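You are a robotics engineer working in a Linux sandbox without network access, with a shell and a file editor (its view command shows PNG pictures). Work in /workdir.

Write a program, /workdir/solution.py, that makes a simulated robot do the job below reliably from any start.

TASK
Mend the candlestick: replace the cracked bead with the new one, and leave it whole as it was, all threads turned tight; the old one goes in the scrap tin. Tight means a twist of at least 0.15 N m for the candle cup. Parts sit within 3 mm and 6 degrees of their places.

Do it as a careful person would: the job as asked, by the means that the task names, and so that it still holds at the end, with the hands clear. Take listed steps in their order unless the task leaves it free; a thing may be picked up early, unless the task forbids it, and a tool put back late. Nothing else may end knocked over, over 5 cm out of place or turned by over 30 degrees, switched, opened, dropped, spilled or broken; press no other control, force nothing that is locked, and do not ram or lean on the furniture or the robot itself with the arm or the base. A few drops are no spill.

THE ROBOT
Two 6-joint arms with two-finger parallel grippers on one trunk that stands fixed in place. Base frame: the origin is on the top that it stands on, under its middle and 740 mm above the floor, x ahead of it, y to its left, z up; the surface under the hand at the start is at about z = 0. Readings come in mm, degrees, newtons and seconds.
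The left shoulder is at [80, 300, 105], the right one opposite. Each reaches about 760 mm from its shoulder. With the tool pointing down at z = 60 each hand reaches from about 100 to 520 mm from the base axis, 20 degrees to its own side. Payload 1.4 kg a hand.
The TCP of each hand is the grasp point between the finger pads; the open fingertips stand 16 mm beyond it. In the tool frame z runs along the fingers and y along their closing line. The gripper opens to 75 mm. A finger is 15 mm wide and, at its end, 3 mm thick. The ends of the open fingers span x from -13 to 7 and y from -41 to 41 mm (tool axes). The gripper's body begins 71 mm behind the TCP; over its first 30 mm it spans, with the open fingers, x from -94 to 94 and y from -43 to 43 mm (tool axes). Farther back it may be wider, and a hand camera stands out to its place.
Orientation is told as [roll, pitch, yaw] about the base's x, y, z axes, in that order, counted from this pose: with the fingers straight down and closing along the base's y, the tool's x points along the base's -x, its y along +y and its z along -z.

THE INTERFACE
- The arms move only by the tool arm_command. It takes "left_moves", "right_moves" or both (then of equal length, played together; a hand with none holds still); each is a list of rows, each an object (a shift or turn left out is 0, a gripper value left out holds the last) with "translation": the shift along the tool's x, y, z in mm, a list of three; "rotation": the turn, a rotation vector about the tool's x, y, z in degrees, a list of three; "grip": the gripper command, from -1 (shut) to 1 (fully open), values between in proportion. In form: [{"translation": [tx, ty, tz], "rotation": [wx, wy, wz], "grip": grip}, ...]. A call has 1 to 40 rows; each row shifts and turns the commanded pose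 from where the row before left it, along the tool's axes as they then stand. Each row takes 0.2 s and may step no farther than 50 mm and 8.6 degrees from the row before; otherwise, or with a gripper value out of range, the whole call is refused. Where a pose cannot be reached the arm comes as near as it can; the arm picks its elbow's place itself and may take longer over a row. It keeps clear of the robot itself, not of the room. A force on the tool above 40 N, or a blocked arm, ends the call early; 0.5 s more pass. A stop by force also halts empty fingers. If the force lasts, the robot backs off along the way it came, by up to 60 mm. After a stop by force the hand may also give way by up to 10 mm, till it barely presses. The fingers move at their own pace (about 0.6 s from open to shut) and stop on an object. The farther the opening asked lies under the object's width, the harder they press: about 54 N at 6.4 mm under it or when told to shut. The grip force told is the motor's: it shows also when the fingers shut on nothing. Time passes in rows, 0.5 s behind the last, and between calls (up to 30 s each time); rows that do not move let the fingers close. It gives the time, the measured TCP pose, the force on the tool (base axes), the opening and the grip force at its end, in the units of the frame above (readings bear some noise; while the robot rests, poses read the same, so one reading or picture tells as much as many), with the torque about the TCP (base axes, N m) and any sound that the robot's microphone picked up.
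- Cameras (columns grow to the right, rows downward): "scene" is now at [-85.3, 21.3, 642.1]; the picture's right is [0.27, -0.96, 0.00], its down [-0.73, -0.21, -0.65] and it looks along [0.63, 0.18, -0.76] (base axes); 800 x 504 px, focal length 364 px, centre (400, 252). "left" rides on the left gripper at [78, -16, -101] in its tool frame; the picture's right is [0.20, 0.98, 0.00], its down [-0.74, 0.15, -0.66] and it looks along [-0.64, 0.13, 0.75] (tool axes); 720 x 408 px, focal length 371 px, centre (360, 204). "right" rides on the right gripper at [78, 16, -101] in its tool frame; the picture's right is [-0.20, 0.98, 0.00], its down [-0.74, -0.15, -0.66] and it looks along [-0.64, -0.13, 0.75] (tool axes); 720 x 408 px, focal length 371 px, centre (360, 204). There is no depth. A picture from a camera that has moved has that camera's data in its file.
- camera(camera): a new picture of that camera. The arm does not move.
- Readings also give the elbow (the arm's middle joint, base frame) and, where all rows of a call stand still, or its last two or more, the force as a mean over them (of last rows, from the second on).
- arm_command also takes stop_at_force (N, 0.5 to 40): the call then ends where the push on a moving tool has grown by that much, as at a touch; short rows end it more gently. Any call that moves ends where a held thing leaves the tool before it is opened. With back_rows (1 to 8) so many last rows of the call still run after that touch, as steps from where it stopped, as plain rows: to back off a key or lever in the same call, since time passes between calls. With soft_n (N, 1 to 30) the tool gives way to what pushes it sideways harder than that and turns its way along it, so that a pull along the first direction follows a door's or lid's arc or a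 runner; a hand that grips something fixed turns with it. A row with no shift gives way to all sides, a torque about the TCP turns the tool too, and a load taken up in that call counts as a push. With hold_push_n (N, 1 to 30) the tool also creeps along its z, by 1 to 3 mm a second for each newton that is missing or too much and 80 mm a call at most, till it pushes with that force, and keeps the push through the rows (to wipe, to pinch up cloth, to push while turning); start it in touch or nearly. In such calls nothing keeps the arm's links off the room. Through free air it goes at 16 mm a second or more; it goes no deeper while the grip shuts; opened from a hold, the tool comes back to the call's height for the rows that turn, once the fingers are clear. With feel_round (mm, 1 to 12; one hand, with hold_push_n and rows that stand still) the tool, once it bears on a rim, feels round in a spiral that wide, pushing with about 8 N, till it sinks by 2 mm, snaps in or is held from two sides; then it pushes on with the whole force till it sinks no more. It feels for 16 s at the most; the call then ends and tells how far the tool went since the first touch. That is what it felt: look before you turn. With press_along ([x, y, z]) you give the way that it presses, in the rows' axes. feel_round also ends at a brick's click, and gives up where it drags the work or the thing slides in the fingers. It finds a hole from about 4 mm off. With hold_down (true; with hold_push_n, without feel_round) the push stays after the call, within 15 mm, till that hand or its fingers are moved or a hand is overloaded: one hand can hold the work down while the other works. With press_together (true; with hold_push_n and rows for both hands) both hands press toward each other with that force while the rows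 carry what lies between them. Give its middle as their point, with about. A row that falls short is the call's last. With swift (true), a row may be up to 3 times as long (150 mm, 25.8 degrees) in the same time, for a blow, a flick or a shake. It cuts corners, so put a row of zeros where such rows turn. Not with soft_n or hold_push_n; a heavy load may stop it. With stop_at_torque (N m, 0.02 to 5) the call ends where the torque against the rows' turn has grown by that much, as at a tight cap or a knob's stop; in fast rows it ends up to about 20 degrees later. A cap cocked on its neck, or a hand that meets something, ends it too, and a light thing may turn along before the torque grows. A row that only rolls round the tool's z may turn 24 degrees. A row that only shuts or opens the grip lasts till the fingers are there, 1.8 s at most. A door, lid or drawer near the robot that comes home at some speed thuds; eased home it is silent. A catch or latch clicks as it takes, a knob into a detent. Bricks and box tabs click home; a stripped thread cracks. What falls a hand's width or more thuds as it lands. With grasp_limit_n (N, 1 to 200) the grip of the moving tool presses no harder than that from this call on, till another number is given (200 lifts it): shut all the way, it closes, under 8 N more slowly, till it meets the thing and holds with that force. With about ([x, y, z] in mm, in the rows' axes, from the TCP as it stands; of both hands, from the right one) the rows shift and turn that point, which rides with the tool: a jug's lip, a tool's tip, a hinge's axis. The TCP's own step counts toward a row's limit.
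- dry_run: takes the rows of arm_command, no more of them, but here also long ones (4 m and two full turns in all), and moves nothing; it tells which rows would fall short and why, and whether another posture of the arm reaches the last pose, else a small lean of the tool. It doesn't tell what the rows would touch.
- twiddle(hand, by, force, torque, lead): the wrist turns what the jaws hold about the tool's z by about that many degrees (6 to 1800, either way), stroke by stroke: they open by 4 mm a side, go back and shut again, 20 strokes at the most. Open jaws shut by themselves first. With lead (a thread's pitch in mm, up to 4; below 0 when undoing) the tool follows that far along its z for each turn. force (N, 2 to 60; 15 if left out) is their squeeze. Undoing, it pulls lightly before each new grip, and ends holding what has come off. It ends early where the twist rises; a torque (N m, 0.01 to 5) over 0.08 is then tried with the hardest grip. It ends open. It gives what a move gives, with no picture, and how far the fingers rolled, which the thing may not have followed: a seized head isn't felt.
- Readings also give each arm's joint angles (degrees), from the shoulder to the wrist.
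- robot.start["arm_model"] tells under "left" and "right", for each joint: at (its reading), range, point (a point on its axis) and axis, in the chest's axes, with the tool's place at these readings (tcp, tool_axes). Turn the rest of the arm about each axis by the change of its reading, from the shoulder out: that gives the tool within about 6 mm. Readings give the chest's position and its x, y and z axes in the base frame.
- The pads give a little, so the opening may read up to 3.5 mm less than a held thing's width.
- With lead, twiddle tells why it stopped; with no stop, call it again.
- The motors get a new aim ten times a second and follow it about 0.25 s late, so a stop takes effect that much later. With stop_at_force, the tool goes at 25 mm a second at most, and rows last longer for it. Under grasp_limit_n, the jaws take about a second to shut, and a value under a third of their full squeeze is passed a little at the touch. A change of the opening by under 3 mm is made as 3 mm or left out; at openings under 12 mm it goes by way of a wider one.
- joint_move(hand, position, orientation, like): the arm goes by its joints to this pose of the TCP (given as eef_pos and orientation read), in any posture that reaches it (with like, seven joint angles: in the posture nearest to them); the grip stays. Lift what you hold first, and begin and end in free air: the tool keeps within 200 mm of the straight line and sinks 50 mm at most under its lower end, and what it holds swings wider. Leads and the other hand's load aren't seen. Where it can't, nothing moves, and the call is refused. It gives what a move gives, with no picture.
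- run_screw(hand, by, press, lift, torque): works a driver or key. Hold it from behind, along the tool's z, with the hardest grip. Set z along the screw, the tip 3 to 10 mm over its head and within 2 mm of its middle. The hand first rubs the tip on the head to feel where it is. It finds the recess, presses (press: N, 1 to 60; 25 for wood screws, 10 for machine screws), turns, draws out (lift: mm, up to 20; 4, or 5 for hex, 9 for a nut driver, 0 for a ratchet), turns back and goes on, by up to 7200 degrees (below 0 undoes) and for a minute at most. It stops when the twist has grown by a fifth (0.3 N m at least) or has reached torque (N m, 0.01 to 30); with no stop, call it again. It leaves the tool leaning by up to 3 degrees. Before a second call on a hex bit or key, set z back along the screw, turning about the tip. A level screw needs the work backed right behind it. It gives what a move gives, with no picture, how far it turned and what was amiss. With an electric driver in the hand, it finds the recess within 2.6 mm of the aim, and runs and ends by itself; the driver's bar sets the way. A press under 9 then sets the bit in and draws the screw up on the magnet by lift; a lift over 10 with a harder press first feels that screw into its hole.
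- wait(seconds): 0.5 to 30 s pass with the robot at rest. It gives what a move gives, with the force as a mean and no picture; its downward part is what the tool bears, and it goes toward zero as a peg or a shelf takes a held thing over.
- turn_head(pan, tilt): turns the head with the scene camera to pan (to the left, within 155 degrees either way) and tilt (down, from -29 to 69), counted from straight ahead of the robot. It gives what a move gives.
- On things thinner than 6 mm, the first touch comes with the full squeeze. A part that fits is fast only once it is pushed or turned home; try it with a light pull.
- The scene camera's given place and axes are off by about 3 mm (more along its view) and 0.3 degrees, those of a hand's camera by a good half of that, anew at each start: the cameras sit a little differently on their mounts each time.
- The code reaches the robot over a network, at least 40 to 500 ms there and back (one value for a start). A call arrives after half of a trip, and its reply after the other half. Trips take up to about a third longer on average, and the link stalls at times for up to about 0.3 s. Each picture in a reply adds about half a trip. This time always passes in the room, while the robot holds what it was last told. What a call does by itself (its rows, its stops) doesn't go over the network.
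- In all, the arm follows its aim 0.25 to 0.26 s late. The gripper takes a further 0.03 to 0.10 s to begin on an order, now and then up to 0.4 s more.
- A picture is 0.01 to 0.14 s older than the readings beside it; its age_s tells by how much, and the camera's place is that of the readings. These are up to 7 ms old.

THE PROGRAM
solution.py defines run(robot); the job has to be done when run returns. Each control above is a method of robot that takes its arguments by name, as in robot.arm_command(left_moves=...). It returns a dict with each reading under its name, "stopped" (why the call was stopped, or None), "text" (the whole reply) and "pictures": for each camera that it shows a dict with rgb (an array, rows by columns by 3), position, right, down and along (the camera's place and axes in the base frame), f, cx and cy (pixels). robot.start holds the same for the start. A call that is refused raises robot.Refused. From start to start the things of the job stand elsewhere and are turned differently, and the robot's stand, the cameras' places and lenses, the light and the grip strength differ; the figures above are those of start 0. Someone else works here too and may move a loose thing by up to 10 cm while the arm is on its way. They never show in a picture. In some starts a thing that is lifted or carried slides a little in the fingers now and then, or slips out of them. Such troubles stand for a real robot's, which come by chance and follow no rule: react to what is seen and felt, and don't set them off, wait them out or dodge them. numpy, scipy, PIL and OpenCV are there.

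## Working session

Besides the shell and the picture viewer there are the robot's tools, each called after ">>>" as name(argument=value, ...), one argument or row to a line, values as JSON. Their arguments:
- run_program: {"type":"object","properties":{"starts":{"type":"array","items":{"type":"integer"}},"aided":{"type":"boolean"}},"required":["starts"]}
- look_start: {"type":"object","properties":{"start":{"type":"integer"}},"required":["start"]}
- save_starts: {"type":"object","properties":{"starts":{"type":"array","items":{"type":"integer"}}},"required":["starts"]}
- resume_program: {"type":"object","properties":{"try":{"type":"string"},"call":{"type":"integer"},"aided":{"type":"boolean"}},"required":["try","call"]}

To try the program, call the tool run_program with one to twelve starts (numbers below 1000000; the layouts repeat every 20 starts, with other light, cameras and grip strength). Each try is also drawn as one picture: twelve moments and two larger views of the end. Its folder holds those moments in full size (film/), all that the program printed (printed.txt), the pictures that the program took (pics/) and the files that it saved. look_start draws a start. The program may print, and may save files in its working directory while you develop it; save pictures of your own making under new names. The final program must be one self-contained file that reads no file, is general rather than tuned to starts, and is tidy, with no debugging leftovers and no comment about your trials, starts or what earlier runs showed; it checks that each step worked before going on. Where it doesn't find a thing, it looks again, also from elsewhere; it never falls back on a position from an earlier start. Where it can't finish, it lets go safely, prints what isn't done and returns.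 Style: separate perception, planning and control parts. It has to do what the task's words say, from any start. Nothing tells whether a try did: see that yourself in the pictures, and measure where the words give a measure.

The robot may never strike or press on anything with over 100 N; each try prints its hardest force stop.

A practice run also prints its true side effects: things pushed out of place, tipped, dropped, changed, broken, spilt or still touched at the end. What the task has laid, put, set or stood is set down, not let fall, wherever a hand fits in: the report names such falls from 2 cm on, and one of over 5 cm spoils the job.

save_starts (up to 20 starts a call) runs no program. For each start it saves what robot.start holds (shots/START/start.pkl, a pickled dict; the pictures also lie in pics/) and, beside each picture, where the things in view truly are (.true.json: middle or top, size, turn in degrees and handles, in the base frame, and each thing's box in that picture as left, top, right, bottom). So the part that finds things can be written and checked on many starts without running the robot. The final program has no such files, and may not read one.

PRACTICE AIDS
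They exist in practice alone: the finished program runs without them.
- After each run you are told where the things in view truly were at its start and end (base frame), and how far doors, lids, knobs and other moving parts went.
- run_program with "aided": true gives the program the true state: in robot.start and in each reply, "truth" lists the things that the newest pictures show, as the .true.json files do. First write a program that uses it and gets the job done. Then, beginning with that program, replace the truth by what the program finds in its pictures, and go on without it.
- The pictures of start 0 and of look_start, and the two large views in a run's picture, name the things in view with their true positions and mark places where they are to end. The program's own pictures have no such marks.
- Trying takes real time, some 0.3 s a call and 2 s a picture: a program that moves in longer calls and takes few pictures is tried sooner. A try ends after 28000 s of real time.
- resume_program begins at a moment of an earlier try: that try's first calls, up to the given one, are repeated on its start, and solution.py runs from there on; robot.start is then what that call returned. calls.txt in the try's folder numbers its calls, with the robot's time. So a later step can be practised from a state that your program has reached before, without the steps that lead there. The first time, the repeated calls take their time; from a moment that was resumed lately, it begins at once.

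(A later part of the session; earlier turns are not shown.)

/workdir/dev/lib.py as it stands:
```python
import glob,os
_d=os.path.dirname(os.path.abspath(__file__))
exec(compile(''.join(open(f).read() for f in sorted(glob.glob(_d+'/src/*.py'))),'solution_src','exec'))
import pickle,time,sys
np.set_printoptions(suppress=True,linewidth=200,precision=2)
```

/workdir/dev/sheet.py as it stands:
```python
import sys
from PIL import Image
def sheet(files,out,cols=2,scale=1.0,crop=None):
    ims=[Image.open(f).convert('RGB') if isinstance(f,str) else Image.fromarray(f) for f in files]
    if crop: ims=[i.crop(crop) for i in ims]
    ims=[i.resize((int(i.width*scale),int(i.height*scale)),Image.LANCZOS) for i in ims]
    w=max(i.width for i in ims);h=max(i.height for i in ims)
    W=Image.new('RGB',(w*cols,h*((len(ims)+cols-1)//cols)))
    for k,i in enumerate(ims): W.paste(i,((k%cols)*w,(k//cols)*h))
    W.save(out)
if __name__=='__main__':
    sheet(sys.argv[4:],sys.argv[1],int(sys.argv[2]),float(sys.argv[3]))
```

```bash
cd /workdir/dev/src; cat 50_planning.py 60_arm.py
```

```text
# ======================================================================================
# Planning: what stands where, and poses and routes that keep clear of it.
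# ======================================================================================

GRASP_DEPTH = 9.0                                 # from the TCP toward the fingertips to a part's axis
FINGER_SPHERES = np.array([                       # tool x, distance from the pad, tool z, radius
    (-1, 1, 11, 5), (-10, 2, 2, 6), (1, 2, -1, 6), (-21, 4, -14, 9), (-3, 4, -16, 9), (-33, 8, -34, 12),
    (-16, 9, -33, 12), (0, 9, -33, 12), (-4, 17, -53, 15), (-30, 15, -54, 14), (-56, 10, -56, 11),
    (-80, 6, -59, 10)], float)
HAND_SPHERES = np.array([(x, y, -83, 14) for x in (-82, -44, -5) for y in (-34, -11, 11, 34)]
                        + [(-44, 0, -112, 36), (-44, 0, -160, 42), (20, 0, -104, 20), (50, 0, -106, 20)], float)
CAMERA_SPHERES = np.array([(86, -28, -110, 19), (86, -8, -110, 19)], float)
OFF_ROD, OFF_TABLE = (55, 12), (50, 35)           # how far back and up the hand waits before a grasp
ROBOT_POSTS = [(0, 0, 50, 650), (60, 300, 60, 110), (60, -300, 60, 110)]


@dataclass
class Layout:
    """What the robot knows of the table. Places and poses are those of the middles of undersides."""

    leaflet: np.ndarray
    tabletop: Tabletop
    threaded: list
    loose: dict
    stick: np.ndarray = None
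    tin: np.ndarray = None
    pad: np.ndarray = None

    def seat(self, count):
        """The place of the part that has so many others under it on the rod."""
        return self.stick + stack_height(MENDED[:count]) * UP

    def posts(self, without=()):
        """The obstacles as upright cylinders: rows of x, y, radius and top."""
        posts = list(ROBOT_POSTS)
        if self.stick is not None:
            tiers = [(47, 7), (36, 14), (25, 20)]
            if "stack" not in without:
                tiers += [(14, stack_height([])), (ROD_RADIUS, ROD_TOP)]
                tiers += [(part.radius, stack_height(self.threaded[:n + 1])) for n, part in enumerate(self.threaded)]
            posts += [(*self.stick[:2], *tier) for tier in tiers]
        if self.tin is not None and "tin" not in without:
            posts.append((*self.tin[:2], 72, 28))
        if self.pad is not None and "pad" not in without:
            posts.append((*self.pad[:2], 64, 8))
        if "table" not in without:
            posts.append((0, 0, 2000, 0))
        for part, pose in self.loose.items():
            if part not in without:
                upright, (x, y, z) = abs(pose[2, 2]) > 0.9, part.middle(pose)
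                posts.append((x, y, part.radius, z + part.height / 2) if upright
                             else (x, y, np.hypot(part.radius, part.height / 2), z + part.radius))
        return np.array(posts, float)

    def gaps(self, points, without=()):
        """How far each point is from the nearest obstacle."""
        posts = self.posts(without)
        aside = np.linalg.norm(points[:, None, :2] - posts[:, :2], axis=2) - posts[:, 2]
        return np.hypot(np.maximum(aside, 0), np.maximum(points[:, None, 2] - posts[:, 3], 0)).min(axis=1)


def arm_spheres(arm, pose, opening):
    """The hand, what it holds and the forearm, as rows of x, y, z and radius."""
    pieces = [HAND_SPHERES, CAMERA_SPHERES * (1, arm.model.sign, 1, 1)]
    pieces += [(FINGER_SPHERES + (0, opening / 2, 0, 0)) * (1, side, 1, 1) for side in (-1, 1)]
    if arm.held:
        radius, height = arm.held.radius - 6, arm.held.height
        rims = [ahead(angle) * radius + z * UP for angle in range(0, 360, 45) for z in (6, height / 2, height - 6)]
        pieces.append(np.c_[apply(arm.hold, rims), np.full(len(rims), 6)])
    spheres = np.vstack(pieces)
    spheres[:, :3] = apply(pose, spheres[:, :3])
    elbow, hinge = arm.model.chain(arm.model.motors_for(pose))[2][2:4]
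    return np.vstack([spheres, np.c_[np.linspace(elbow, hinge, 6), np.full(6, 42)]])


def upright_grip(part, lean=None):
    """The pose of a part in the tool's frame, when it is taken as planned."""
    axes = leaning(0, part.lean if lean is None else lean)
    return inverse(make_pose(part.grip_height * UP - GRASP_DEPTH * axes[:, 2], axes))


def jaw_opening(part):
    return min(2 * part.radius + 22, 75)


def carrying(hold, place, heading):
    """The tool pose that puts a part, held in this way, upright at this place."""
    return make_pose(place, rot(2, heading)) @ inverse(hold)


def foot_press(stick, heading, out=24, height=19):
    """The pose in which the shut fingers, one above the other, bear on the dome of the foot."""
    axes = leaning(heading, 50) @ rot(2, 90)
    return make_pose(stick - out * ahead(heading) + height * UP - 16 * axes[:, 2], axes)


def cup_grip(stick, heading, rise):
    """The pose in which the jaws hold the cup by its lip, when it stands so far above its seat."""
    return make_pose(stick + (stack_height(MENDED) - 3.5 + rise) * UP, leaning(heading, 45))


def backed_off(pose, back, up):
    return shifted(pose, up * UP - back * ahead(heading_of(pose[:3, 2])))


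class Planner:
    """Chooses poses and routes for one arm."""

    MARGIN, OTHER_ARM_MARGIN = 15.0, 25.0

    def __init__(self, arm, other, layout):
        self.arm, self.other, self.layout = arm, other, layout
        self.model = arm.model

    def bearing(self, place):
        return heading_of(place - self.model.base)

    def gaps(self, poses, opening, without=(), other_poses=()):
        """For each pose, the least gap (mm) between the arm and anything else."""
        spheres = np.vstack([arm_spheres(self.arm, pose, opening) for pose in poses])
        local = apply(inverse(self.layout.leaflet), spheres[:, :3])
        outside = np.c_[np.abs(local[:, :2]) - LEAFLET_HALF_SIZE, -local[:, 2]]
        others = np.vstack([arm_spheres(self.other, pose, self.other.opening)
                            for pose in [self.other.pose, *other_poses]])
        to_other = (cdist(spheres[:, :3], others[:, :3]) - others[:, 3]).min(axis=1)
        gaps = [self.layout.gaps(spheres[:, :3], without), np.linalg.norm(np.maximum(outside, 0), axis=1),
                to_other - self.OTHER_ARM_MARGIN]
        return (np.min(gaps, axis=0) - spheres[:, 3]).reshape(len(poses), -1).min(axis=1)

    def room(self, poses, opening, without=(), other_poses=()):
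        """The least gap at any of these poses; -inf where one of them is out of reach."""
        if min(self.model.slack(pose) for pose in poses) < 2:
            return -np.inf
        return self.gaps(poses, opening, without, other_poses).min()

    def best_heading(self, place, poses_for, opening, without=(), offsets=range(-75, 76, 15), usual=0):
        """The heading, near the arm's own bearing, for which the given poses have the most room."""
        def merit(heading):
            room = self.room(poses_for(heading), opening, without)
            return min(room, 25) - 0.1 * abs(heading - bearing - usual) if room > 8 else -np.inf
        bearing = self.bearing(place)
        merits = {bearing + offset: merit(bearing + offset) for offset in offsets}
        best = max(merits, key=merits.get)
        return best if np.isfinite(merits[best]) else None

    def route(self, goal, opening):
        """Legs, each a list of poses, on the shortest clear way from where the hand is to the goal."""
        ends = [self.arm.goal_pose, goal]
        end_gaps = self.gaps(ends, opening)

        def clear(poses):
            away = cdist([pose[:3, 3] for pose in poses], [end[:3, 3] for end in ends])
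            need = np.minimum((end_gaps - 1.5 + 0.15 * away).min(axis=1), self.MARGIN)
            return np.all(self.gaps(poses, opening) >= need)

        for count in (0, 30, 120):
            stops = ends + [pose for pose in self._stops(ends, count) if self.model.slack(pose) > 3 and clear([pose])]
            angles = np.array([self.model.motors_for(pose) for pose in stops])
            costs, legs = cdist(angles, angles) + 15, {}
            for _ in range(300):
                before = dijkstra(costs, indices=0, return_predecessors=True)[1]
                if before[1] < 0:
                    break
                path = [1]
                while path[0] != 0:
                    path.insert(0, before[path[0]])
                for a, b in itertools.pairwise(path):
                    if (a, b) not in legs:
                        legs[a, b] = self.swing(stops[a], stops[b])
                        if not clear(legs[a, b]):
                            costs[a, b] = costs[b, a] = np.inf
                            break
                else:
                    return [legs[pair] for pair in itertools.pairwise(path)]
        return None

    def _stops(self, ends, count):
        """Poses by which a route may go: back from and above its ends, and so many scattered ones."""
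        if count == 0:
            return []
        stops = [backed_off(end, back, up) @ make_pose(np.zeros(3), rot(1, -up / 10)) for end in ends
                 for back in (0, 45, 100) for up in (0, 45, 100, 170) if back or up]
        chance, bearings = np.random.default_rng(count), [self.bearing(end[:3, 3]) for end in ends]
        for _ in range(count):
            bearing = chance.uniform(min(bearings) - 30, max(bearings) + 30)
            place = at_height(self.model.base + chance.uniform(200, 400) * ahead(bearing), chance.uniform(90, 330))
            stops.append(make_pose(place, leaning(bearing + chance.uniform(-40, 40), chance.uniform(25, 65))))
        return stops

    def swing(self, first, last):
        """Poses on the way that the joints take evenly, eased at both ends."""
        a, b = self.model.motors_for(first), self.model.motors_for(last)
        count = len(blend(first, last, 20, 4.5)) + 1
        shares = (1 - np.cos(np.pi * np.arange(1, count + 1) / count)) / 2
        return [self.model.true_pose(a + (b - a) * share) for share in shares]

    def look_pose(self, target, distance, headings, dips, without, other_poses=()):
        """The first pose with room in which the camera sees the target between the open fingers."""
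        eye = self.model.mount[:3, 3]
        sighted = eye + distance * unit(Calibration.OPEN_FINGERTIPS.mean(axis=0) - eye)
        for heading, dip in itertools.product(headings, dips):
            axes = leaning(heading, 57 - dip)
            pose = make_pose(target - axes @ sighted, axes)
            line = np.linspace(apply(pose, eye), target, 20)[:-4]
            if (self.layout.gaps(line, [*without, "table"]).min() > 15
                    and self.room([pose], 75, other_poses=other_poses) > 20):
                return pose
        return None

    def look_poses(self, target, distance, dips, without):
        """Poses for two looks at the target, one from each side; the nearer comes first."""
        offsets = np.array([28, 42, 56, 70, 85, 14, 0])
        poses = [self.look_pose(target, distance, self.bearing(target) + side * offsets, dips, without)
                 for side in (-1, 1)]
        return sorted((pose for pose in poses if pose is not None),
                      key=lambda pose: np.linalg.norm(pose[:3, 3] - self.arm.pose[:3, 3]))

    def watch_pose(self, other_poses):
        """A pose in which the camera sees the rod's tip from the side, while the other hand works there."""
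        target, working = self.layout.stick + 150 * UP, other_poses[0][:3, 2]
        headings = self.bearing(target) + np.arange(-60, 61, 10)
        along = {heading: ahead(heading) @ ahead(heading_of(working)) for heading in headings}
        headings = sorted((h for h in headings if -0.88 < along[h] < 0.35), key=lambda h: abs(along[h] + 0.3))
        poses = (self.look_pose(target, distance, headings, (12, 24, 2), ["stack"], other_poses)
                 for distance in (240, 280))
        return next((pose for pose in poses if pose is not None), None)

    def stroke(self):
        """The first and last heading of the widest turn of the cup that the hand has room for."""
        stick = self.layout.stick
        headings = self.bearing(stick) + np.arange(-50, 51, 10)
        labels, count = ndimage.label([self.room([cup_grip(stick, h, 0)], 55, ["stack"]) > 10 for h in headings])
        widest = headings[labels == np.bincount(labels)[1:].argmax() + 1] if count else []
        return (widest[0], widest[-1]) if len(widest) > 2 else None

    def overview_poses(self):
        """Poses from which the camera sees much of the table, from above."""
        poses = [self.high_pose(bearing, 280, 22) for bearing in (5, 40, -30, -60)]
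        return [pose for pose in poses if self.room([pose], 75) > 15]

    def calibration_poses(self, chance):
        """Varied poses, from the arm's own side to the middle, that face the back of the table."""
        for y in np.linspace(330, 20, 10):
            while True:
                place = np.array([chance.uniform(220, 350), y * self.model.sign, chance.uniform(255, 320)])
                heading = heading_of(LEAFLET_ABOUT - place) + chance.uniform(-25, 25)
                pose = make_pose(place, leaning(heading, chance.uniform(25, 48)) @ rot(2, chance.uniform(-25, 25)))
                if self.model.slack(pose) > 4:
                    yield pose
                    break

    def high_pose(self, bearing, reach=230, lean=42):
        heading = bearing * self.model.sign
        return make_pose(at_height(self.model.base + reach * ahead(heading), 260), leaning(heading, lean))

    def parking_spot(self, part):
        """A bare place for a part, near the candlestick, that leaves room for all that is to come."""
        layout = self.layout
        spots = [at_height(self.model.base + reach * ahead(bearing * self.model.sign), 0)
                 for reach in range(260, 480, 20) for bearing in range(-85, 80, 4)]
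        spots.sort(key=lambda spot: apart(spot, layout.stick) + 0.5 * apart(spot, self.model.base))
        for spacing, spot in itertools.product((50, 28), spots):
            if (layout.gaps(spot[None], ["table"])[0] > part.radius + spacing and self._leaves_room(spot, part)
                    and layout.tabletop.is_bare(spot, part.radius + spacing)):
                pose = carrying(upright_grip(part), spot, self.bearing(spot))
                if self.room([pose, backed_off(pose, *OFF_TABLE)], jaw_opening(part), ["table"]) > self.MARGIN:
                    return spot
        return None

    def _leaves_room(self, spot, part):
        """Whether a part there stays out of the lanes to the things that are wanted before it."""
        layout, bases = self.layout, (self.model.base, self.other.model.base)
        lanes = [(layout.stick, base, 100, 220) for base in bases] + [(layout.tin, min(bases, key=lambda b: b[1]), 110, 160)]
        lanes += [(pose[:3, 3], self.model.base, other.radius + 42, 180) for other, pose in layout.loose.items()
                  if other not in MENDED or part not in MENDED or MENDED.index(other) < MENDED.index(part)]
        for place, base, width, length in lanes:
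            way = unit(at_height(base - place, 0))
            if apart(spot, place + way * np.clip((spot - place) @ way, 0, length)) < width + part.radius:
                return False
        return True
# ======================================================================================
# Control, part 1: one arm, moved along true poses in spite of its friction and softness.
# ======================================================================================


class Trouble(Exception):
    """A step did not go as planned."""


class Arm:
    """Turns true tool poses into rows, and keeps what the robot last reported of this arm."""

    FRICTION = np.array([0.22, 0.33, 0.45, 0.42, 0.3, 0.3])    # degrees that a moving motor trails
    BACKLASH = np.array([0.12, 0, 0, 0, 0, 0])                 # degrees that a link trails its motor
    SOFTNESS = 1 / np.radians([80, 80, 80, 10, 10, 10])        # degrees for each N m
    FULL_OPENING = 75.0

    def __init__(self, robot, side):
        self.robot, self.side, self.model = robot, side, Kinematics(side, robot.start)
        self.reply = robot.start
        self.friction = self.FRICTION + self.BACKLASH
        self.held, self.hold = None, None         # the part in the jaws, and its pose in the tool's frame
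        self.way_out = None                       # while the hand is among things: a pose straight out of them
        self._start_afresh()

    @property
    def motors(self):
        return self.model.solve(read_tool_pose(self.reply, self.side)) - self._backlash()

    @property
    def pose(self):
        return self.model.true_pose(self.motors)

    @property
    def goal_pose(self):
        return self.model.true_pose(self.goal)

    @property
    def opening(self):
        return self.reply[self.side + "_grip_width"]

    @property
    def twist(self):
        return self.reply[self.side + "_wrist_torque"][2]

    def snapshot(self):
        """The motors' angles and a picture taken at them."""
        picture = self.robot.camera(camera=self.side)["pictures"][self.side]
        return self.model.motors_at(picture) - self._backlash(), picture

    def look(self):
        motors, picture = self.snapshot()
        return View(picture, self.model.true_pose(motors) @ self.model.mount)

    def follow(self, poses, press=0.0, opening=None, **options):
        """One row for each pose; press (N, one value or one a pose) bears down on what is touched."""
        if min(self.model.slack(pose) for pose in poses) < 0:
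            raise Trouble(f"a place is out of the {self.side} arm's reach")
        commands = []
        for pose, force in zip(poses, np.broadcast_to(press, len(poses))):
            motors = self.model.motors_for(pose)
            self.lead = np.clip(self.lead + 3 * (motors - self.goal), -self.friction, self.friction)
            self.goal = motors
            commands.append(motors + self.lead + force * self._give(motors))
        self._send(commands, opening, **options)

    def move(self, poses, opening=None):
        """A move through free air, whose miss teaches friction and the drift of the aim."""
        self.follow(poses, opening=opening)
        trail = np.clip(self.goal - self.motors, -0.3, 0.3) * np.trunc(self.lead / self.friction)
        self.friction = np.clip(self.friction + 0.05 * trail, 0.6 * self.FRICTION, 2.5 * self.FRICTION)
        wanted, reached = self.model.chain(self.goal)[0], self.model.chain(self.motors)[0]
        turn = from_rotvec(0.3 * to_rotvec(reached[:3, :3] @ wanted[:3, :3].T))
        self.aim = make_pose(self.aim[:3, 3] + 0.3 * (reached - wanted)[:3, 3], turn @ self.aim[:3, :3])

    def line(self, pose, step=10.0):
        self.move(blend(self.goal_pose, pose, step, 4.0))

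    def push(self, pose, step, press=0.0):
        """A straight move in touch with something."""
        self.follow(blend(self.goal_pose, pose, step, 4.0), press)

    def turn_against(self, poses, press, torque):
        """Follows the poses until the twist against the turn has grown by this much; tells if it has."""
        try:
            self.follow(poses, press, stop_at_torque=torque)
        except Trouble as trouble:
            if "torque" not in str(trouble):
                raise
            return True
        return False

    def settle(self, tolerance, tries=4):
        """Creeps on to the goal, each joint led by as much as it was just seen to trail."""
        for _ in range(tries):
            if np.linalg.norm((self.pose - self.goal_pose)[:3, 3]) < tolerance:
                return
            miss, trail = self.goal - self.motors, self.model.solve(self.aim) - self.motors
            onward = np.sign(miss) * np.maximum(trail * np.sign(miss), 0.7 * self.friction)
            lead = np.where(np.abs(miss) < 0.08, trail, onward)
            self.lead = np.clip(lead, -self.friction, self.friction)
            self._send([self.goal + lead])

    def set_jaws(self, opening, squeeze=None):
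        limit = {} if squeeze is None else {"grasp_limit_n": squeeze}
        self._call([{"grip": self._grip_value(opening)}], **limit)

    def grips(self, part):
        """Whether the closed jaws stand as wide as this part."""
        return -6 < self.opening - 2 * part.radius < 3

    def _start_afresh(self):
        self.lead = np.zeros(6)
        self.aim, self.goal = read_tool_pose(self.reply, self.side), self.motors

    def _backlash(self):
        return self.BACKLASH * self.lead / self.friction

    def _grip_value(self, opening):
        return float(np.clip(2 * opening / self.FULL_OPENING - 1, -1, 1))

    def _give(self, motors):
        """By how much the joints must be aimed past a pose to press down with 1 N there."""
        pose, axes, points = self.model.chain(motors)
        return -np.cross(axes, pose[:3, 3] - points)[:, 2] / 1000 * (self.SOFTNESS + self.model.SAG)

    def _send(self, commands, opening=None, **options):
        """Rows are rounded as the robot rounds them, so that the aim kept here stays true."""
        rows = []
        for command in commands:
            for pose in blend(self.aim, self.model.chain(command)[0], 45.0, 8.0):
                step = inverse(self.aim) @ pose
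                shift, turn = step[:3, 3].round(1), to_rotvec(step[:3, :3]).round(2)
                self.aim = self.aim @ make_pose(shift, from_rotvec(turn))
                rows.append({"translation": shift.tolist(), "rotation": turn.tolist()})
        if opening is not None:
            rows[0]["grip"] = self._grip_value(opening)
        for first in range(0, len(rows), 40):
            self._call(rows[first:first + 40], **options)

    def _call(self, rows, **options):
        self.reply = self.robot.arm_command(**{self.side + "_moves": rows}, **options)
        if self.reply["stopped"] or "out of reach" in self.reply["text"]:
            self._start_afresh()
            raise Trouble(self.reply["stopped"] or f"the {self.side} arm fell short")
```

```bash
cd /workdir/dev/src; cat 70_scout.py; cat ../exp/harness.py ../rec.py
```

```text
# ======================================================================================
# Control, part 2: moving the cameras about, to keep the layout up to date.
# ======================================================================================


class Scout:
    """Calibrates the arms, takes them from place to place and looks for things."""

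    GOOD_FIT = 0.3

    def __init__(self, robot):
        self.robot = robot
        self.left, self.right = self.arms = [Arm(robot, side) for side in ("left", "right")]
        self.calibration = None
        self.layout = Layout(None, Tabletop(), list(AS_FOUND), {})
        self.plan = {arm: Planner(arm, other, self.layout) for arm, other in (self.arms, self.arms[::-1])}

    def calibrate(self):
        """Both hands photograph the leaflet from many poses, high above everything on the table."""
        for arm in self.arms:
            arm.line(make_pose(arm.pose[:3, 3] + (-50, 25 * arm.model.sign, 60), leaning(0, 22)), 25)
            arm.move(self.plan[arm].swing(arm.goal_pose, self.plan[arm].high_pose(35)), arm.FULL_OPENING)
        self.robot.turn_head(pan=5, tilt=50)
        for attempt in range(3):
            self.calibration = Calibration({arm.side: arm.model for arm in self.arms}, self._scene_picture())
            for arm in self.arms:
                planner = self.plan[arm]
                for pose in planner.calibration_poses(np.random.default_rng(attempt)):
                    arm.move(planner.swing(arm.goal_pose, pose))
                    self.calibration.add(arm.side, *arm.snapshot())
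                arm.move(planner.swing(arm.goal_pose, planner.high_pose(35)))
            self.calibration.locate_cameras()
            if self.calibration.locate_leaflet():
                self.calibration.refine()
                if min(self.calibration.refine().values()) >= 6:
                    self.layout.leaflet = self.calibration.leaflet
                    return
        raise Trouble("the arms could not be calibrated on the leaflet")

    def survey(self):
        """Finds the candlestick, the tin and the new bead, and takes the table's height from the foot."""
        self._search_stick()
        self.locate_tin()
        self._search_new_bead()
        self.layout.pad = at_height(self.layout.loose[NEW_BEAD][:3, 3], 0)
        self.locate_stick(depth=16)
        self.calibration.lower_world(self.layout.stick[2])
        self.layout.stick[2] = 0
        self.layout.tabletop.add(self._scene_view())

    def go(self, arm, pose, opening=None):
        legs = self.plan[arm].route(pose, max(arm.opening, opening or 0))
        if legs is None:
            raise Trouble(f"the {arm.side} hand has no clear way")
        for leg in legs:
            arm.move(leg, opening)

    def rest(self, arm):
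        pose = self.plan[arm].high_pose(35)
        if np.abs(pose - arm.goal_pose).max() > 20:
            self.go(arm, pose)

    def edges(self, view):
        """The edges in a view, but for those that the arms cover."""
        spheres = np.vstack([arm_spheres(arm, arm.pose, arm.opening) for arm in self.arms])
        return Edges(view, covered_by(view, spheres))

    def locate_stick(self, depth=5):
        """Measures where the candlestick stands; gives the views that it was measured in."""
        profile = stack_profile(self.layout.threaded)
        for _ in range(3):
            edges = self._look_at(at_height(self.layout.stick, 85), 290, (20, 10, 32, 0), ["stack"])
            pose, score = fit_outline(profile, make_pose(at_height(self.layout.stick, 0)), edges, (15, 15, depth))
            if score > self.GOOD_FIT:
                self.layout.stick = pose[:3, 3]
                return edges
            self._search_stick()
        raise Trouble("the candlestick was not found")

    def confirm_stick(self, arm):
        """Corrects the candlestick's place by a look from where the hand is."""
        layout, edges = self.layout, self.edges(arm.look())
        pose, score = sight(stack_profile(layout.threaded), make_pose(layout.stick), edges, (12, 12, 6))
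        if score < self.GOOD_FIT:
            raise Trouble("the candlestick is not where it was")
        layout.stick = pose[:3, 3]
        return edges

    def locate_part(self, part):
        """Measures where a loose part stands."""
        pose = self.layout.loose[part]
        edges = self._look_at(part.middle(pose), 260, (32, 44, 22, 56), [part])
        pose, score = fit_outline(part.profile, pose, edges, (15, 15, 10))
        self._note_part(part, pose, score)

    def confirm_part(self, arm, part):
        """Corrects a loose part's place by a look from where the hand is."""
        self._note_part(part, *sight(part.profile, self.layout.loose[part], self.edges(arm.look()), (12, 12, 4)))

    def _note_part(self, part, pose, score):
        if score < self.GOOD_FIT:
            del self.layout.loose[part]
            raise Trouble(f"the {part.name} is not where it was")
        self.layout.loose[part] = pose

    def measure_hold(self, arm, cameras):
        """Measures where the held part is from the rod, in two views that each show both."""
        for camera in cameras:
            view = camera.look()
            sight(stack_profile(self.layout.threaded), make_pose(self.layout.stick), self.edges(view), (12, 8, 6))
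            sight(arm.held.profile, arm.pose @ arm.hold, Edges(view), (10, 0, 8))

    def find_part(self, part):
        if part is NEW_BEAD:
            self._search_new_bead()
            self.locate_part(part)
        else:
            for view in self._overviews(self.left):
                pass
            raise Trouble(f"the {part.name} was not found")

    def locate_tin(self):
        for view in self._overviews(self.right):
            place = find_tin(view, self.layout.leaflet)
            if place is not None:
                self.layout.tin = place
                return
        raise Trouble("the scrap tin was not found")

    def _search_stick(self):
        for view in self._overviews(self.left):
            pose, score = search_outline(stack_profile(self.layout.threaded), [self.edges(view)], WORK_AREA, 45)
            if score > self.GOOD_FIT:
                self.layout.stick = pose[:3, 3]
                return
        raise Trouble("the candlestick was not found")

    def _search_new_bead(self):
        layout = self.layout
        for view in self._overviews(self.left):
            old = view.on_level(view.project(layout.stick + 50 * UP), 20)
            for place in find_green_beads(view, layout.leaflet):
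                if min(apart(place, old), apart(place, layout.tin) - 30) > 30:
                    layout.loose[NEW_BEAD] = make_pose(at_height(place, 6))
                    return
        raise Trouble("the new bead was not found")

    def _look_at(self, target, distance, dips, without):
        """Views of the target from two sides, by whichever free hand has room for them."""
        options = {arm: self.plan[arm].look_poses(target, distance, dips, without)
                   for arm in self.arms if not arm.held}
        arm = max(options, key=lambda option: len(options[option]))
        if not options[arm]:
            raise Trouble("no camera has a place to look from")
        edges = []
        for pose in options[arm]:
            self.go(arm, pose, arm.FULL_OPENING)
            edges.append(self.edges(arm.look()))
        return edges

    def _overviews(self, arm):
        """Wide views of the table: from the head, and from a hand for as long as more are wanted."""
        yield self._scene_view()
        for pose in self.plan[arm].overview_poses():
            self.go(arm, pose)
            yield arm.look()
            yield self._scene_view()

    def _scene_picture(self):
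        return self.robot.camera(camera="scene")["pictures"]["scene"]

    def _scene_view(self):
        view = self.calibration.scene_view(self._scene_picture())
        self.layout.tabletop.add(view)
        return view


# ---- development harness
import pickle, time, sys, traceback, functools
np.set_printoptions(suppress=True, linewidth=220, precision=1)
REC = {'fits': [], 'states': {}, 'views': []}
RESUME = None
PARTS = {p.name: p for p in AS_FOUND + [NEW_BEAD]}
TRUE = {'lower collar': 'silver collar', 'upper collar': 'silver collar', 'baluster': 'silver baluster', 'red bead': 'jasper bead'}
class Spy:
    def __init__(s, robot): s.r = robot; s.start = robot.start; s.Refused = robot.Refused; s.n = 0; s.pics = 0; s.t = 0; s.seen = {}
    def __getattr__(s, name):
        def call(**kw):
            r = getattr(s.r, name)(**kw); s.n += 1; s.t = r.get('time', s.t)
            if r.get('stopped') or r.get('sound'): print('   !!', s.n, s.t, r.get('stopped'), r.get('sound'), 'twist', r['left_wrist_torque'][2], 'w', r['left_grip_width'], r['right_grip_width'], 'yaw', r['left_orientation'][2])
            if name == 'camera':
                s.pics += 1
                for p in r['pictures'].values(): p['n'] = s.pics; p['truth'] = r.get('truth') or []
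                for t in r.get('truth') or []:
                    if 'centre' in t and t['name'] in ('candlestick foot', 'scrap tin', 'black bead pad', 'candlestick leaflet'):
                        old = s.seen.setdefault(t['name'], t['centre'])
                        if apart(old, t['centre']) > 4: print('   >> MOVED', t['name'], old, t['centre']); s.seen[t['name']] = t['centre']
            return r
        return call
_vi = View.__init__
def _view_init(s, picture, pose=None):
    _vi(s, picture, pose); s.n = picture.get('n'); s.truth = picture.get('truth', [])
    if pose is not None: REC['views'].append((s.n, s.pose, s.focal, s.centre, None, s.truth))
View.__init__ = _view_init
def _log(who, profile, pose, edges, P, sc, reach, tilt):
    foot = profile[0, 0] > 40
    mid = apply(P, [0, 0, (85 if foot else profile[-1, 1] / 2)])
    ts = [t for e in edges for t in e.view.truth if 'centre' in t and foot == ('foot' in t['name']) and t['name'] not in ('black bead pad', 'scrap tin')]
    t = min(ts, key=lambda t: np.linalg.norm(mid - t['centre'])) if ts else None
    d = inverse(pose) @ P
    print(f"   {who} #{[e.view.n for e in edges]} {sc:.2f} at {P[:3,3]} d {P[:3,3]-pose[:3,3]} turn {to_rotvec(d[:3,:3])[:2] if tilt else ''}", t and f"| {t['name']} err {mid - t['centre']} t{t.get('tilt')} y{t.get('yaw')}")
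    REC['fits'].append(dict(who=who, profile=profile, guess=pose, pose=P, score=sc, truth=t, reach=reach, tilt=tilt,
        arms=[(a.pose, a.opening, a.held and a.held.name, a.hold) for a in MENDER.arms], threaded=[p.name for p in MENDER.layout.threaded],
        views=[(e.view.n, e.view.pose, e.view.focal, e.view.centre, np.packbits(e.hidden), e.view.truth) for e in edges]))
_fit, _sight = fit_outline, sight
def fit_outline(profile, pose, edges, reach, tilt=0.0, **kw):
    P, sc = _fit(profile, pose, edges, reach, tilt, **kw); who = sys._getframe(1).f_code.co_name
    if 'finest' not in kw and who != 'sight': _log(who, profile, pose, edges, P, sc, reach, tilt)
    return P, sc
def sight(profile, pose, edges, reach, tilt=0.0, **kw):
    P, sc = _sight(profile, pose, edges, reach, tilt, **kw); _log(sys._getframe(1).f_code.co_name, profile, pose, [edges], P, sc, reach, tilt)
    return P, sc
def _plain(x):
    if isinstance(x, Part): return ('PART', x.name)
    if isinstance(x, list): return [_plain(v) for v in x]
    if isinstance(x, dict): return {_plain(k): _plain(v) for k, v in x.items()}
    return copy.deepcopy(x)
def _rich(x):
    if isinstance(x, tuple) and x[:1] == ('PART',): return PARTS[x[1]]
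    if isinstance(x, list): return [_rich(v) for v in x]
    if isinstance(x, dict): return {_rich(k): _rich(v) for k, v in x.items()}
    return x
def _holders(M):
    c = M.scout.calibration
    return dict(M=M, S=M.scout, lay=M.layout, T=M.layout.tabletop, L=M.left, R=M.right, KL=M.left.model, KR=M.right.model, scene=c.scene, C=c)
def _snapshot(M):
    ok = (np.ndarray, bool, int, float, type(None), Part, np.floating, np.bool_)
    def good(v): return isinstance(v, ok) or (isinstance(v, list) and all(map(good, v))) or (isinstance(v, dict) and all(isinstance(k, (Part, str)) for k in v) and all(map(good, v.values())))
    return {n: {k: _plain(v) for k, v in vars(o).items() if good(v) and k not in ('rgb', 'points', 'reply')} for n, o in _holders(M).items()}
def _trace(cls, names):
    for n in names:
        def wrap(f, n=n):
            @functools.wraps(f)
            def g(s, *a, **k):
                if n == 'next_step': REC['states'][SPY.n] = _snapshot(s); return f(s, *a, **k)
                print(f"[{SPY.n} {SPY.t:.0f}s] {n}", *[getattr(x, 'name', None) or getattr(x, 'side', '') for x in a], *[x.held.name for x in a if getattr(x, 'held', None)], flush=True); n0 = SPY.n
                r = f(s, *a, **k)
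                if n == '_feel_for_hole': print('   passes', SPY.n - n0 - 1, (a[0].pose - a[1])[:3, 3])
                if n == '_close_on': print('   width', a[0].opening - 2 * a[1].radius)
                if n == 'calibrate': c = s.calibration; print('  ', c.errors, c.leaflet[:3, 3])
                return r
            return g
        if hasattr(cls, n): setattr(cls, n, wrap(getattr(cls, n)))
_trace(Mender, [n for n in vars(Mender) if callable(getattr(Mender, n)) and n[0] != '_'] + ['_feel_for_hole', '_hold_foot', '_close_on'])
_trace(Scout, ['calibrate', 'survey', '_search_stick', '_search_new_bead', 'find_part'])
def run(robot):
    global SPY, MENDER; SPY = Spy(robot); t0 = time.process_time()
    try:
        if RESUME:
            old = pickle.load(open(f'/workdir/runs/{RESUME[0]}/log.pkl', 'rb')); SPY.start = {**old['start'], **{k: v for k, v in robot.start.items() if k != 'pictures'}}; SPY.n = RESUME[1]
            REC['start'] = old['start']; MENDER = M = Mender(SPY)
            M.scout.calibration = Calibration({a.side: a.model for a in M.arms}, SPY.start['pictures']['scene'])
            for n, o in _holders(M).items(): vars(o).update(_rich(old['states'][RESUME[1]][n]))
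            (RESUME[2] if len(RESUME) > 2 else Mender.carry_on)(M)
        else:
            REC['start'] = {k: v for k, v in robot.start.items()}; MENDER = Mender(SPY); MENDER.mend()
    except Exception: print(traceback.format_exc()[-900:])
    print('END', SPY.n, SPY.t, SPY.pics, 'cpu', round(time.process_time() - t0)); pickle.dump(REC, open('log.pkl', 'wb'))
from lib import *
from sheet import sheet
from PIL import Image
def load(run):
    d=f'../runs/{run}'; REC=pickle.load(open(d+'/log.pkl','rb'))
    files=sorted([f for f in glob.glob(d+'/pics/*.png') if not os.path.basename(f).startswith('000_')],key=lambda f:int(os.path.basename(f).split('_')[0]))
    return REC,files
def edges_of(files,v):
    n,pose,f,c,mask,truth=v; rgb=np.array(Image.open(files[n-1]).convert('RGB'))
    view=View(dict(rgb=rgb,f=f,cx=c[0]+.5,cy=c[1]+.5),pose); view.truth=truth; view.n=n
    return Edges(view,np.unpackbits(mask)[:rgb.shape[0]*rgb.shape[1]].reshape(rgb.shape[:2])>0)
def overlay(e,shapes,crop=None,zoom=1):
    im=e.view.rgb.copy(); im[e.hidden]=(im[e.hidden]*0.8+[0,0,40]).astype(np.uint8)
    im=cv2.resize(im,None,fx=zoom,fy=zoom,interpolation=cv2.INTER_CUBIC)
    for prof,P,col in shapes:
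        pts,_=outline(prof,apply(inverse(P),e.view.origin),2.0)
        for p in (e.view.project(apply(P,pts))+.5)*zoom-.5:
            if np.abs(p).max()<5000: cv2.circle(im,tuple(int(round(x)) for x in p),0 if zoom<2 else 1,col,-1)
    if crop:
        c,w,h=crop; x,y=(e.view.project(c)*zoom).astype(int); im=cv2.copyMakeBorder(im,999,999,999,999,cv2.BORDER_CONSTANT)[y+999-h*zoom//2:y+999+h*zoom//2,x+999-w*zoom//2:x+999+w*zoom//2].copy()
    cv2.putText(im,str(e.view.n),(3,14),0,.5,(255,255,0)); return im
```

```bash
cd /workdir/dev/src; cat 80_job.py
```

```text
# ======================================================================================
# Control, part 3: the job.
# ======================================================================================


class Mender:
    """Takes the candlestick down to its cracked bead and builds it up again with the new one."""

    SQUEEZE = 30.0                                # N
    CLEAR_OF_ROD = ROD_TOP + 22
    SNUG, TIGHT = 0.12, 0.24                      # N m
    MOST_TROUBLES = 3

    def __init__(self, robot):
        self.robot, self.scout = robot, Scout(robot)
        self.left, self.right = self.arms = self.scout.arms
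        self.layout, self.plan, self.go = self.scout.layout, self.scout.plan, self.scout.go
        self.scrapped = self.tight = self.done = False

    def mend(self):
        self.scout.calibrate()
        self.scout.survey()
        self.carry_on()

    def carry_on(self):
        troubles = 0
        while not self.done and troubles < self.MOST_TROUBLES:
            try:
                self.next_step()
            except (Trouble, self.robot.Refused) as trouble:
                print(f"Trouble: {trouble}.")
                troubles += 1
                self.recover()

    def next_step(self):
        threaded, loose = self.layout.threaded, self.layout.loose
        wanted = None if OLD_BEAD in threaded or CUP in threaded else MENDED[len(threaded)]
        holder = next((arm for arm in self.arms if arm.held), None)
        missing = [part for part in [*MENDED, *[OLD_BEAD] * (not self.scrapped)] if part not in [*threaded, *loose]]
        if holder and holder.held is OLD_BEAD:
            self.put_in_tin(holder)
        elif holder and holder.held is wanted and self._held_fit_for_rod(holder):
            self.thread_on(holder)
        elif holder:
            self.park(holder)
        elif missing:
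            self.scout.find_part(missing[0])
        elif threaded == AS_FOUND:
            self.unscrew_cup()
        elif OLD_BEAD in threaded:
            self.take_from_rod(self.right if threaded == [OLD_BEAD] else self.left)
        elif not self.scrapped:
            self.take_from_table(OLD_BEAD)
        elif wanted:
            self.take_from_table(wanted)
        elif not self.tight:
            self.tighten_cup()
        else:
            self.inspect()

    def recover(self):
        """Brings both hands out into the open, and looks again at the candlestick."""
        for arm in self.arms:
            if arm.held and not arm.grips(arm.held):
                arm.held = None
            if arm.way_out is not None:
                if not arm.held and arm.opening > 10:
                    arm.set_jaws(arm.opening + 25)
                self._leave(arm)
        for arm in self.arms:
            self.scout.rest(arm)
        self.scout.locate_stick()

    def inspect(self):
        self.scout.locate_stick()
        for arm in self.arms:
            self.scout.rest(arm)
        self.scout.locate_tin()
        self.done = True

    # ---- taking and letting go

    def take_from_rod(self, arm):
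        threaded = self.layout.threaded
        part, count = threaded[-1], len(threaded) - 1
        self.scout.rest(self.plan[arm].other)
        hold = upright_grip(part)
        heading = self._heading_at_rod(arm, part, hold, self.layout.seat(count))
        self.go(arm, backed_off(carrying(hold, self.layout.seat(count), heading), *OFF_ROD), jaw_opening(part))
        edges = self.scout.confirm_stick(arm)
        if not sits_on_rod(part, self.layout.seat(count), [edges]):
            raise Trouble(f"the {part.name} is not on the rod")
        self._grasp(arm, part, make_pose(self.layout.seat(count), rot(2, heading)), hold)
        self._lift_off_rod(arm, heading, 4)

    def take_from_table(self, part):
        arm = self.left
        self.scout.rest(self.plan[arm].other)
        if part is NEW_BEAD:
            self.scout.locate_part(part)
            self.scout.rest(self.plan[arm].other)
        for lean in (part.lean, 20):
            hold = upright_grip(part, lean)
            heading = self._heading_on_table(arm, part, hold, self.layout.loose[part][:3, 3])
            if heading is not None:
                break
        else:
            raise Trouble(f"the hand has no room at the {part.name}")
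        self.go(arm, backed_off(carrying(hold, self.layout.loose[part][:3, 3], heading), *OFF_TABLE), jaw_opening(part))
        self.scout.confirm_part(arm, part)
        self._grasp(arm, part, make_pose(self.layout.loose[part][:3, 3], rot(2, heading)), hold)
        del self.layout.loose[part]
        arm.way_out = shifted(arm.goal_pose, 45 * UP)
        self._leave(arm, 6)
        self._check_grip(arm)

    def park(self, arm):
        part = arm.held
        spot = self.plan[arm].parking_spot(part)
        if spot is None:
            raise Trouble(f"there is no place to put the {part.name}")
        pose = carrying(arm.hold, spot, self.plan[arm].bearing(spot))
        self.go(arm, shifted(pose, 45 * UP))
        self._set_down(arm, pose, OFF_TABLE, jaw_opening(part))
        self.layout.loose[part] = make_pose(spot)
        self._leave(arm)
        self.scout.confirm_part(arm, part)

    def put_in_tin(self, arm):
        self.scout.locate_tin()
        place, hold = self.layout.tin + 5 * UP, upright_grip(arm.held, 25)
        heading = self._heading_on_table(arm, arm.held, hold, place, ["tin"])
        if heading is None:
            raise Trouble("the hand has no room at the scrap tin")
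        pose = carrying(hold, place, heading)
        self.go(arm, backed_off(pose, 40, 55))
        if not shows_tin(self.scout.edges(arm.look()), place):
            raise Trouble("the scrap tin is not where it was")
        self._set_down(arm, pose, (20, 60), arm.opening + 12)
        self.scrapped = True
        self._leave(arm)

    def thread_on(self, arm):
        part, layout, watcher = arm.held, self.layout, self.plan[arm].other
        count = len(layout.threaded)
        heading = self._heading_at_rod(arm, part, arm.hold, layout.seat(count))

        def over_foot(height):
            return carrying(arm.hold, layout.stick + height * UP, heading)

        self.go(arm, over_foot(self.CLEAR_OF_ROD))
        seated = carrying(arm.hold, layout.seat(count), heading)
        watch = self.plan[watcher].watch_pose([seated, backed_off(seated, *OFF_ROD)])
        cameras = [arm]
        if watch is not None:
            self.go(watcher, watch, watcher.FULL_OPENING)
            cameras.append(watcher)
        self._check_grip(arm)
        arm.way_out = arm.goal_pose
        arm.line(over_foot(ROD_TOP + 9), 4)
        self.scout.measure_hold(arm, cameras)
        arm.line(over_foot(ROD_TOP + 3), 2)
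        self._feel_for_hole(arm, over_foot(ROD_TOP))
        if part is CUP:
            self.scout.measure_hold(arm, cameras)
        seated = over_foot(stack_height(layout.threaded) + (THREAD_TURNS * THREAD_PITCH if part is CUP else 0))
        arm.push(shifted(seated, -2 * UP), 4)
        self._check_grip(arm)
        if arm.pose[2, 3] > seated[2, 3] + 4:
            raise Trouble(f"the {part.name} did not go down the rod")
        layout.threaded.append(part)
        self._let_go(arm, OFF_ROD, jaw_opening(part))
        self._leave(arm)
        if part is not CUP and not sits_on_rod(part, layout.seat(count), [self.scout.confirm_stick(arm)]):
            raise Trouble(f"the {part.name} is not on the rod")

    def _feel_for_hole(self, arm, on_tip):
        """Rubs the held part lightly to and fro over the rod's tip until it sinks on to the rod."""
        arm.follow([on_tip] * 2, press=[2, 4])
        angle, offset = heading_of(arm.pose[:3, 3] - on_tip[:3, 3]), np.zeros(3)
        for count, turn in enumerate([180, 160, 140, 170, 120] * 4):
            if arm.pose[2, 3] < on_tip[2, 3] - (3.2 if arm.held is CUP else 6):
                return
            angle += turn
            end = shifted(on_tip, (4 + count / 10) * ahead(angle))
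            arm.push(shifted(end, offset), 2.5, press=4)
            offset += 0.3 * at_height(end[:3, 3] - arm.pose[:3, 3], 0)
        raise Trouble(f"the {arm.held.name} did not find the rod")

    def _held_fit_for_rod(self, arm):
        """Whether the fingers lean from the part's axis about as they must at the rod."""
        return abs(np.degrees(np.arccos(-arm.hold[2, 2])) - arm.held.lean) < 8

    def _heading_at_rod(self, arm, part, hold, seat):
        def poses_for(heading):
            seated = carrying(hold, seat, heading)
            return [seated, backed_off(seated, *OFF_ROD), carrying(hold, at_height(seat, self.CLEAR_OF_ROD), heading)]
        heading = self.plan[arm].best_heading(seat, poses_for, jaw_opening(part), ["stack"])
        if heading is None:
            raise Trouble("the hand has no room at the candlestick")
        return heading

    def _heading_on_table(self, arm, part, hold, place, without=()):
        def poses_for(heading):
            return [carrying(hold, place, heading), backed_off(carrying(hold, place, heading), *OFF_TABLE)]
        floor = ["table", "pad"] if apart(place, self.layout.pad) < 70 else ["table"]
        return self.plan[arm].best_heading(place, poses_for, jaw_opening(part), [part, *floor, *without])

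    def _grasp(self, arm, part, part_pose, hold):
        pose, arm.way_out = part_pose @ inverse(hold), arm.goal_pose
        away = arm.goal_pose[:3, 3] - pose[:3, 3]
        away -= pose[:3, 1] * (away @ pose[:3, 1])
        arm.line(shifted(pose, 0.6 * away))
        arm.line(shifted(pose, 0.2 * away))
        arm.line(pose, 3)
        arm.settle(1.2)
        self._close_on(arm, part, part_pose)

    def _close_on(self, arm, part, part_pose):
        hold = inverse(arm.pose) @ part_pose
        self._squeeze(arm, part, self.SQUEEZE)
        hold[1, 3] -= apply(hold, part.grip_height * UP)[1]
        arm.held, arm.hold = part, hold

    def _squeeze(self, arm, part, force):
        """The jaws are not told to shut all the way, lest they seize the rod if the part slips out."""
        arm.set_jaws(2 * part.radius - 11, force)
        if not arm.grips(part):
            raise Trouble(f"the jaws missed the {part.name}")

    def _check_grip(self, arm):
        if not arm.grips(arm.held):
            raise Trouble(f"the {arm.held.name} slipped out of the jaws")

    def _lift_off_rod(self, arm, heading, step):
        self.layout.threaded.pop()
        arm.way_out = carrying(arm.hold, self.layout.stick + self.CLEAR_OF_ROD * UP, heading)
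        self._leave(arm, step)
        self._check_grip(arm)

    def _set_down(self, arm, pose, stand_off, opening):
        arm.way_out = arm.goal_pose
        arm.line(shifted(pose, 10 * UP), 7)
        self._check_grip(arm)
        arm.push(shifted(pose, -3 * UP), 1.5)
        self._let_go(arm, stand_off, opening)

    def _let_go(self, arm, stand_off, opening):
        arm.set_jaws(opening)
        arm.held, arm.way_out = None, backed_off(arm.goal_pose, *stand_off)

    def _leave(self, arm, step=8):
        arm.push(arm.way_out, step)
        arm.way_out = None

    # ---- the cup's thread

    def unscrew_cup(self):
        arm = self.left
        self._hold_foot(14)
        first, last = self._reach_for_cup(0)
        turned = rise = 0
        while turned < THREAD_TURNS * 360 + 60:
            self._regrip_cup(first, rise, self.SQUEEZE)
            turned += last - first
            rise = min(turned / 360, THREAD_TURNS) * THREAD_PITCH
            arm.follow(blend(arm.goal_pose, cup_grip(self.layout.stick, last, rise), 10, 7))
        self._close_on(arm, CUP, make_pose(self.layout.seat(len(MENDED) - 1) + rise * UP, rot(2, last)))
        self._lift_off_rod(arm, last, 2)
        self._release_foot()

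    def tighten_cup(self):
        arm = self.left
        self._hold_foot(20)
        first, last = self._reach_for_cup(THREAD_TURNS * THREAD_PITCH)
        turned, snug = 0, False
        while not self.tight:
            if turned > (THREAD_TURNS + 2) * 360:
                raise Trouble("the candle cup does not get tight")
            rise = max(THREAD_TURNS - turned / 360, 0) * THREAD_PITCH
            self._regrip_cup(last, rise, 200)
            poses = blend(arm.goal_pose, cup_grip(self.layout.stick, first, rise), 10, 2.5 if snug else 6)
            stopped = arm.turn_against(poses, 4, self.TIGHT if snug else self.SNUG)
            turned += last - heading_of(arm.pose[:3, 2])
            self.tight, snug = snug and stopped, stopped
        self._release_cup(0)
        self._release_foot()

    def _reach_for_cup(self, rise):
        """Brings the open jaws round the cup, and gives the first and last heading of a stroke."""
        arm, stroke = self.left, self.plan[self.left].stroke()
        if stroke is None:
            raise Trouble("the hand has no room to turn the candle cup")
        middle = np.mean(stroke)
        self.go(arm, backed_off(cup_grip(self.layout.stick, middle, rise), *OFF_ROD), 55)
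        self.scout.confirm_stick(arm)
        arm.way_out = arm.goal_pose
        arm.line(cup_grip(self.layout.stick, middle, rise), 6)
        return stroke

    def _regrip_cup(self, heading, rise, force):
        self.left.set_jaws(50)
        self.left.move(blend(self.left.goal_pose, cup_grip(self.layout.stick, heading, rise), 10, 7.5))
        self._squeeze(self.left, CUP, force)

    def _release_cup(self, rise):
        arm = self.left
        arm.set_jaws(50)
        arm.move(blend(arm.goal_pose, cup_grip(self.layout.stick, heading_of(arm.way_out[:3, 2]), rise), 10, 7.5))
        self._leave(arm)

    def _hold_foot(self, force):
        arm = self.right
        self.scout.rest(self.left)
        stick = self.layout.stick
        heading = self.plan[arm].best_heading(
            stick, lambda h: [foot_press(stick, h, 24, 40), foot_press(stick, h, 75, 80)], 0, ["stack"],
            offsets=range(-20, 61, 10), usual=30)
        if heading is None:
            raise Trouble("the right hand has no room at the foot")
        self.go(arm, foot_press(stick, heading, 75, 80), 0)
        self.scout.confirm_stick(arm)
        stick, arm.way_out = self.layout.stick, arm.goal_pose
        arm.line(foot_press(stick, heading, 32, 42))
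        arm.line(foot_press(stick, heading, 24, 28), 4)
        arm.settle(1.2)
        arm.push(foot_press(stick, heading), 3)
        arm.follow([arm.goal_pose] * 6, press=np.linspace(0, force, 6))

    def _release_foot(self):
        arm = self.right
        arm.follow([arm.goal_pose] * 4, press=[10, 6, 3, 0])
        arm.push(backed_off(arm.goal_pose, 5, 15), 5)
        self._leave(arm)
        self.scout.rest(arm)


def run(robot):
    Mender(robot).mend()
```

```bash
cd /workdir/runs; ls; tail -40 027_start3/printed.txt | cut -c1-220; sed -n 150,170p 027_start3/calls.txt | cut -c1-400; ls 027_start3 027_start2/pics | head -80
```

```text
002_start0
003_start0
004_start0
004_start20
004_start4
005_start17
006_start17
007_start17
008_start17
009_start17
010_start17
011_start17
012_start17
013_start17
014_start17
015_start17
016_start17
017_start17
018_start17
019_start17
020_start17
021_start17
022_start17
023_start17
024_start17
025_start17
026_start0
026_start1
026_start2
026_start3
027_start2
027_start3
[0 0s] mend
[0 0s] calibrate
   {'left': array([ 0. , -0.2,  0.2, -1.1,  1.1, -1.1, -8.8, -4.2, -0.9,  0.2, -0.9, -0.9,  0.1, -0. , -0.1]), 'right': array([-0.1, -0.1, -0.1,  1.5, -1.3, -2. ,  2.6, -0.8, -3.5, -0.2, -0.8, -0.3,  0. , -0. ,  0. ])} [
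[48 78s] survey
[48 78s] _search_stick
[50 78s] _search_new_bead
   locate_stick #[25] 0.51 at [120.7 111.   -2.3] d [-1.3  5.5 -2.3] turn  | candlestick foot err [-6.3  4.  -2.3] t0 y-104.0
[54 100s] carry_on
[54 100s] unscrew_cup
[54 100s] _hold_foot 
   confirm_stick #[27] 0.52 at [122.6 109.5  -1. ] d [ 1.9 -1.5 -1. ] turn  | candlestick foot err [-4.4  2.5 -1. ] t0 y-104.0
   confirm_stick #[28] 0.30 at [124.2 103.3  -3.4] d [ 1.6 -6.2 -2.4] turn  | candlestick foot err [-2.8 -3.7 -3.4] t0 y-104.0
[127 281s] _close_on left candle cup 
   width -1.5
[133 298s] park left candle cup
   confirm_part #[29] 0.51 at [283.6 104.2  -1.9] d [-2.8  1.  -1.9] turn  | candle cup err [-8.4  0.2 -2.1] t0 y-68.0
[140 312s] take_from_rod left
   confirm_stick #[30] 0.49 at [122.  106.6  -2.9] d [-2.2  3.3  0.5] turn  | candlestick foot err [-5.  -1.4 -2.9] t0 y-103.0
[147 324s] _close_on left drip pan 
   width -1.1000000000000014
[149 329s] park left drip pan
   confirm_part #[31] 0.71 at [397.9 472.7  -3.2] d [-0.7  0.2 -3.2] turn  | drip pan err [-7.1 -1.3 -3.5] t0 y-4.0
[155 343s] take_from_rod left
Trouble: the left arm fell short.
[157 351s] recover
   locate_stick #[32] 0.55 at [119.5 110.6   0.2] d [-2.5  4.1  0.2] turn  | candlestick foot err [-7.5  2.6  0.2] t0 y-103.0
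[160 364s] take_from_rod left
Trouble: the left arm fell short.
[162 378s] recover
   locate_stick #[33] 0.55 at [119.9 110.3   0.2] d [ 0.5 -0.3  0.2] turn  | candlestick foot err [-7.1  2.3  0.2] t0 y-103.0
[165 391s] take_from_rod left
Trouble: the left arm fell short.
[167 404s] recover
   locate_stick #[34] 0.54 at [119.6 110.6   0.2] d [-0.3  0.3  0.2] turn  | candlestick foot err [-7.4  2.6  0.2] t0 y-103.0
END 170 417.6 34 cpu 22
150 335.3 s arm_command
151 337.1 s arm_command
152 339.6 s arm_command
153 340.8 s arm_command
154 343.1 s arm_command
155 343.4 s camera
156 349.6 s arm_command
157 350.9 s arm_command
158 356.7 s arm_command
159 364.3 s arm_command
160 364.6 s camera
161 372.5 s arm_command
162 377.6 s arm_command
163 383.2 s arm_command
164 390.9 s arm_command
165 391.2 s camera
166 399.2 s arm_command
167 404.4 s arm_command
168 410.0 s arm_command
169 417.6 s arm_command
170 417.9 s camera
027_start2/pics:
000_left.json
000_left.png
000_right.json
000_right.png
000_scene.json
000_scene.png
007_scene.json
007_scene.png
009_left.json
009_left.png
012_left.json
012_left.png
014_left.json
014_left.png
017_left.json
017_left.png
019_left.json
019_left.png
022_left.json
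022_left.png
024_left.json
024_left.png
027_left.json
027_left.png
029_left.json
029_left.png
031_left.json
031_left.png
035_right.json
035_right.png
038_right.json
038_right.png
040_right.json
040_right.png
042_right.json
042_right.png
045_right.json
045_right.png
047_right.json
047_right.png
050_right.json
050_right.png
052_right.json
052_right.png
054_right.json
054_right.png
057_right.json
057_right.png
060_scene.json
060_scene.png
061_scene.json
061_scene.png
062_scene.json
062_scene.png
065_right.json
065_right.png
066_scene.json
066_scene.png
069_right.json
069_right.png
079_left.json
079_left.png
086_right.json
086_right.png
088_right.json
088_right.png
096_left.json
096_left.png
103_right.json
103_right.png
105_right.json
105_right.png
113_left.json
113_left.png
120_right.json
120_right.png

027_start3:
calls.txt
```

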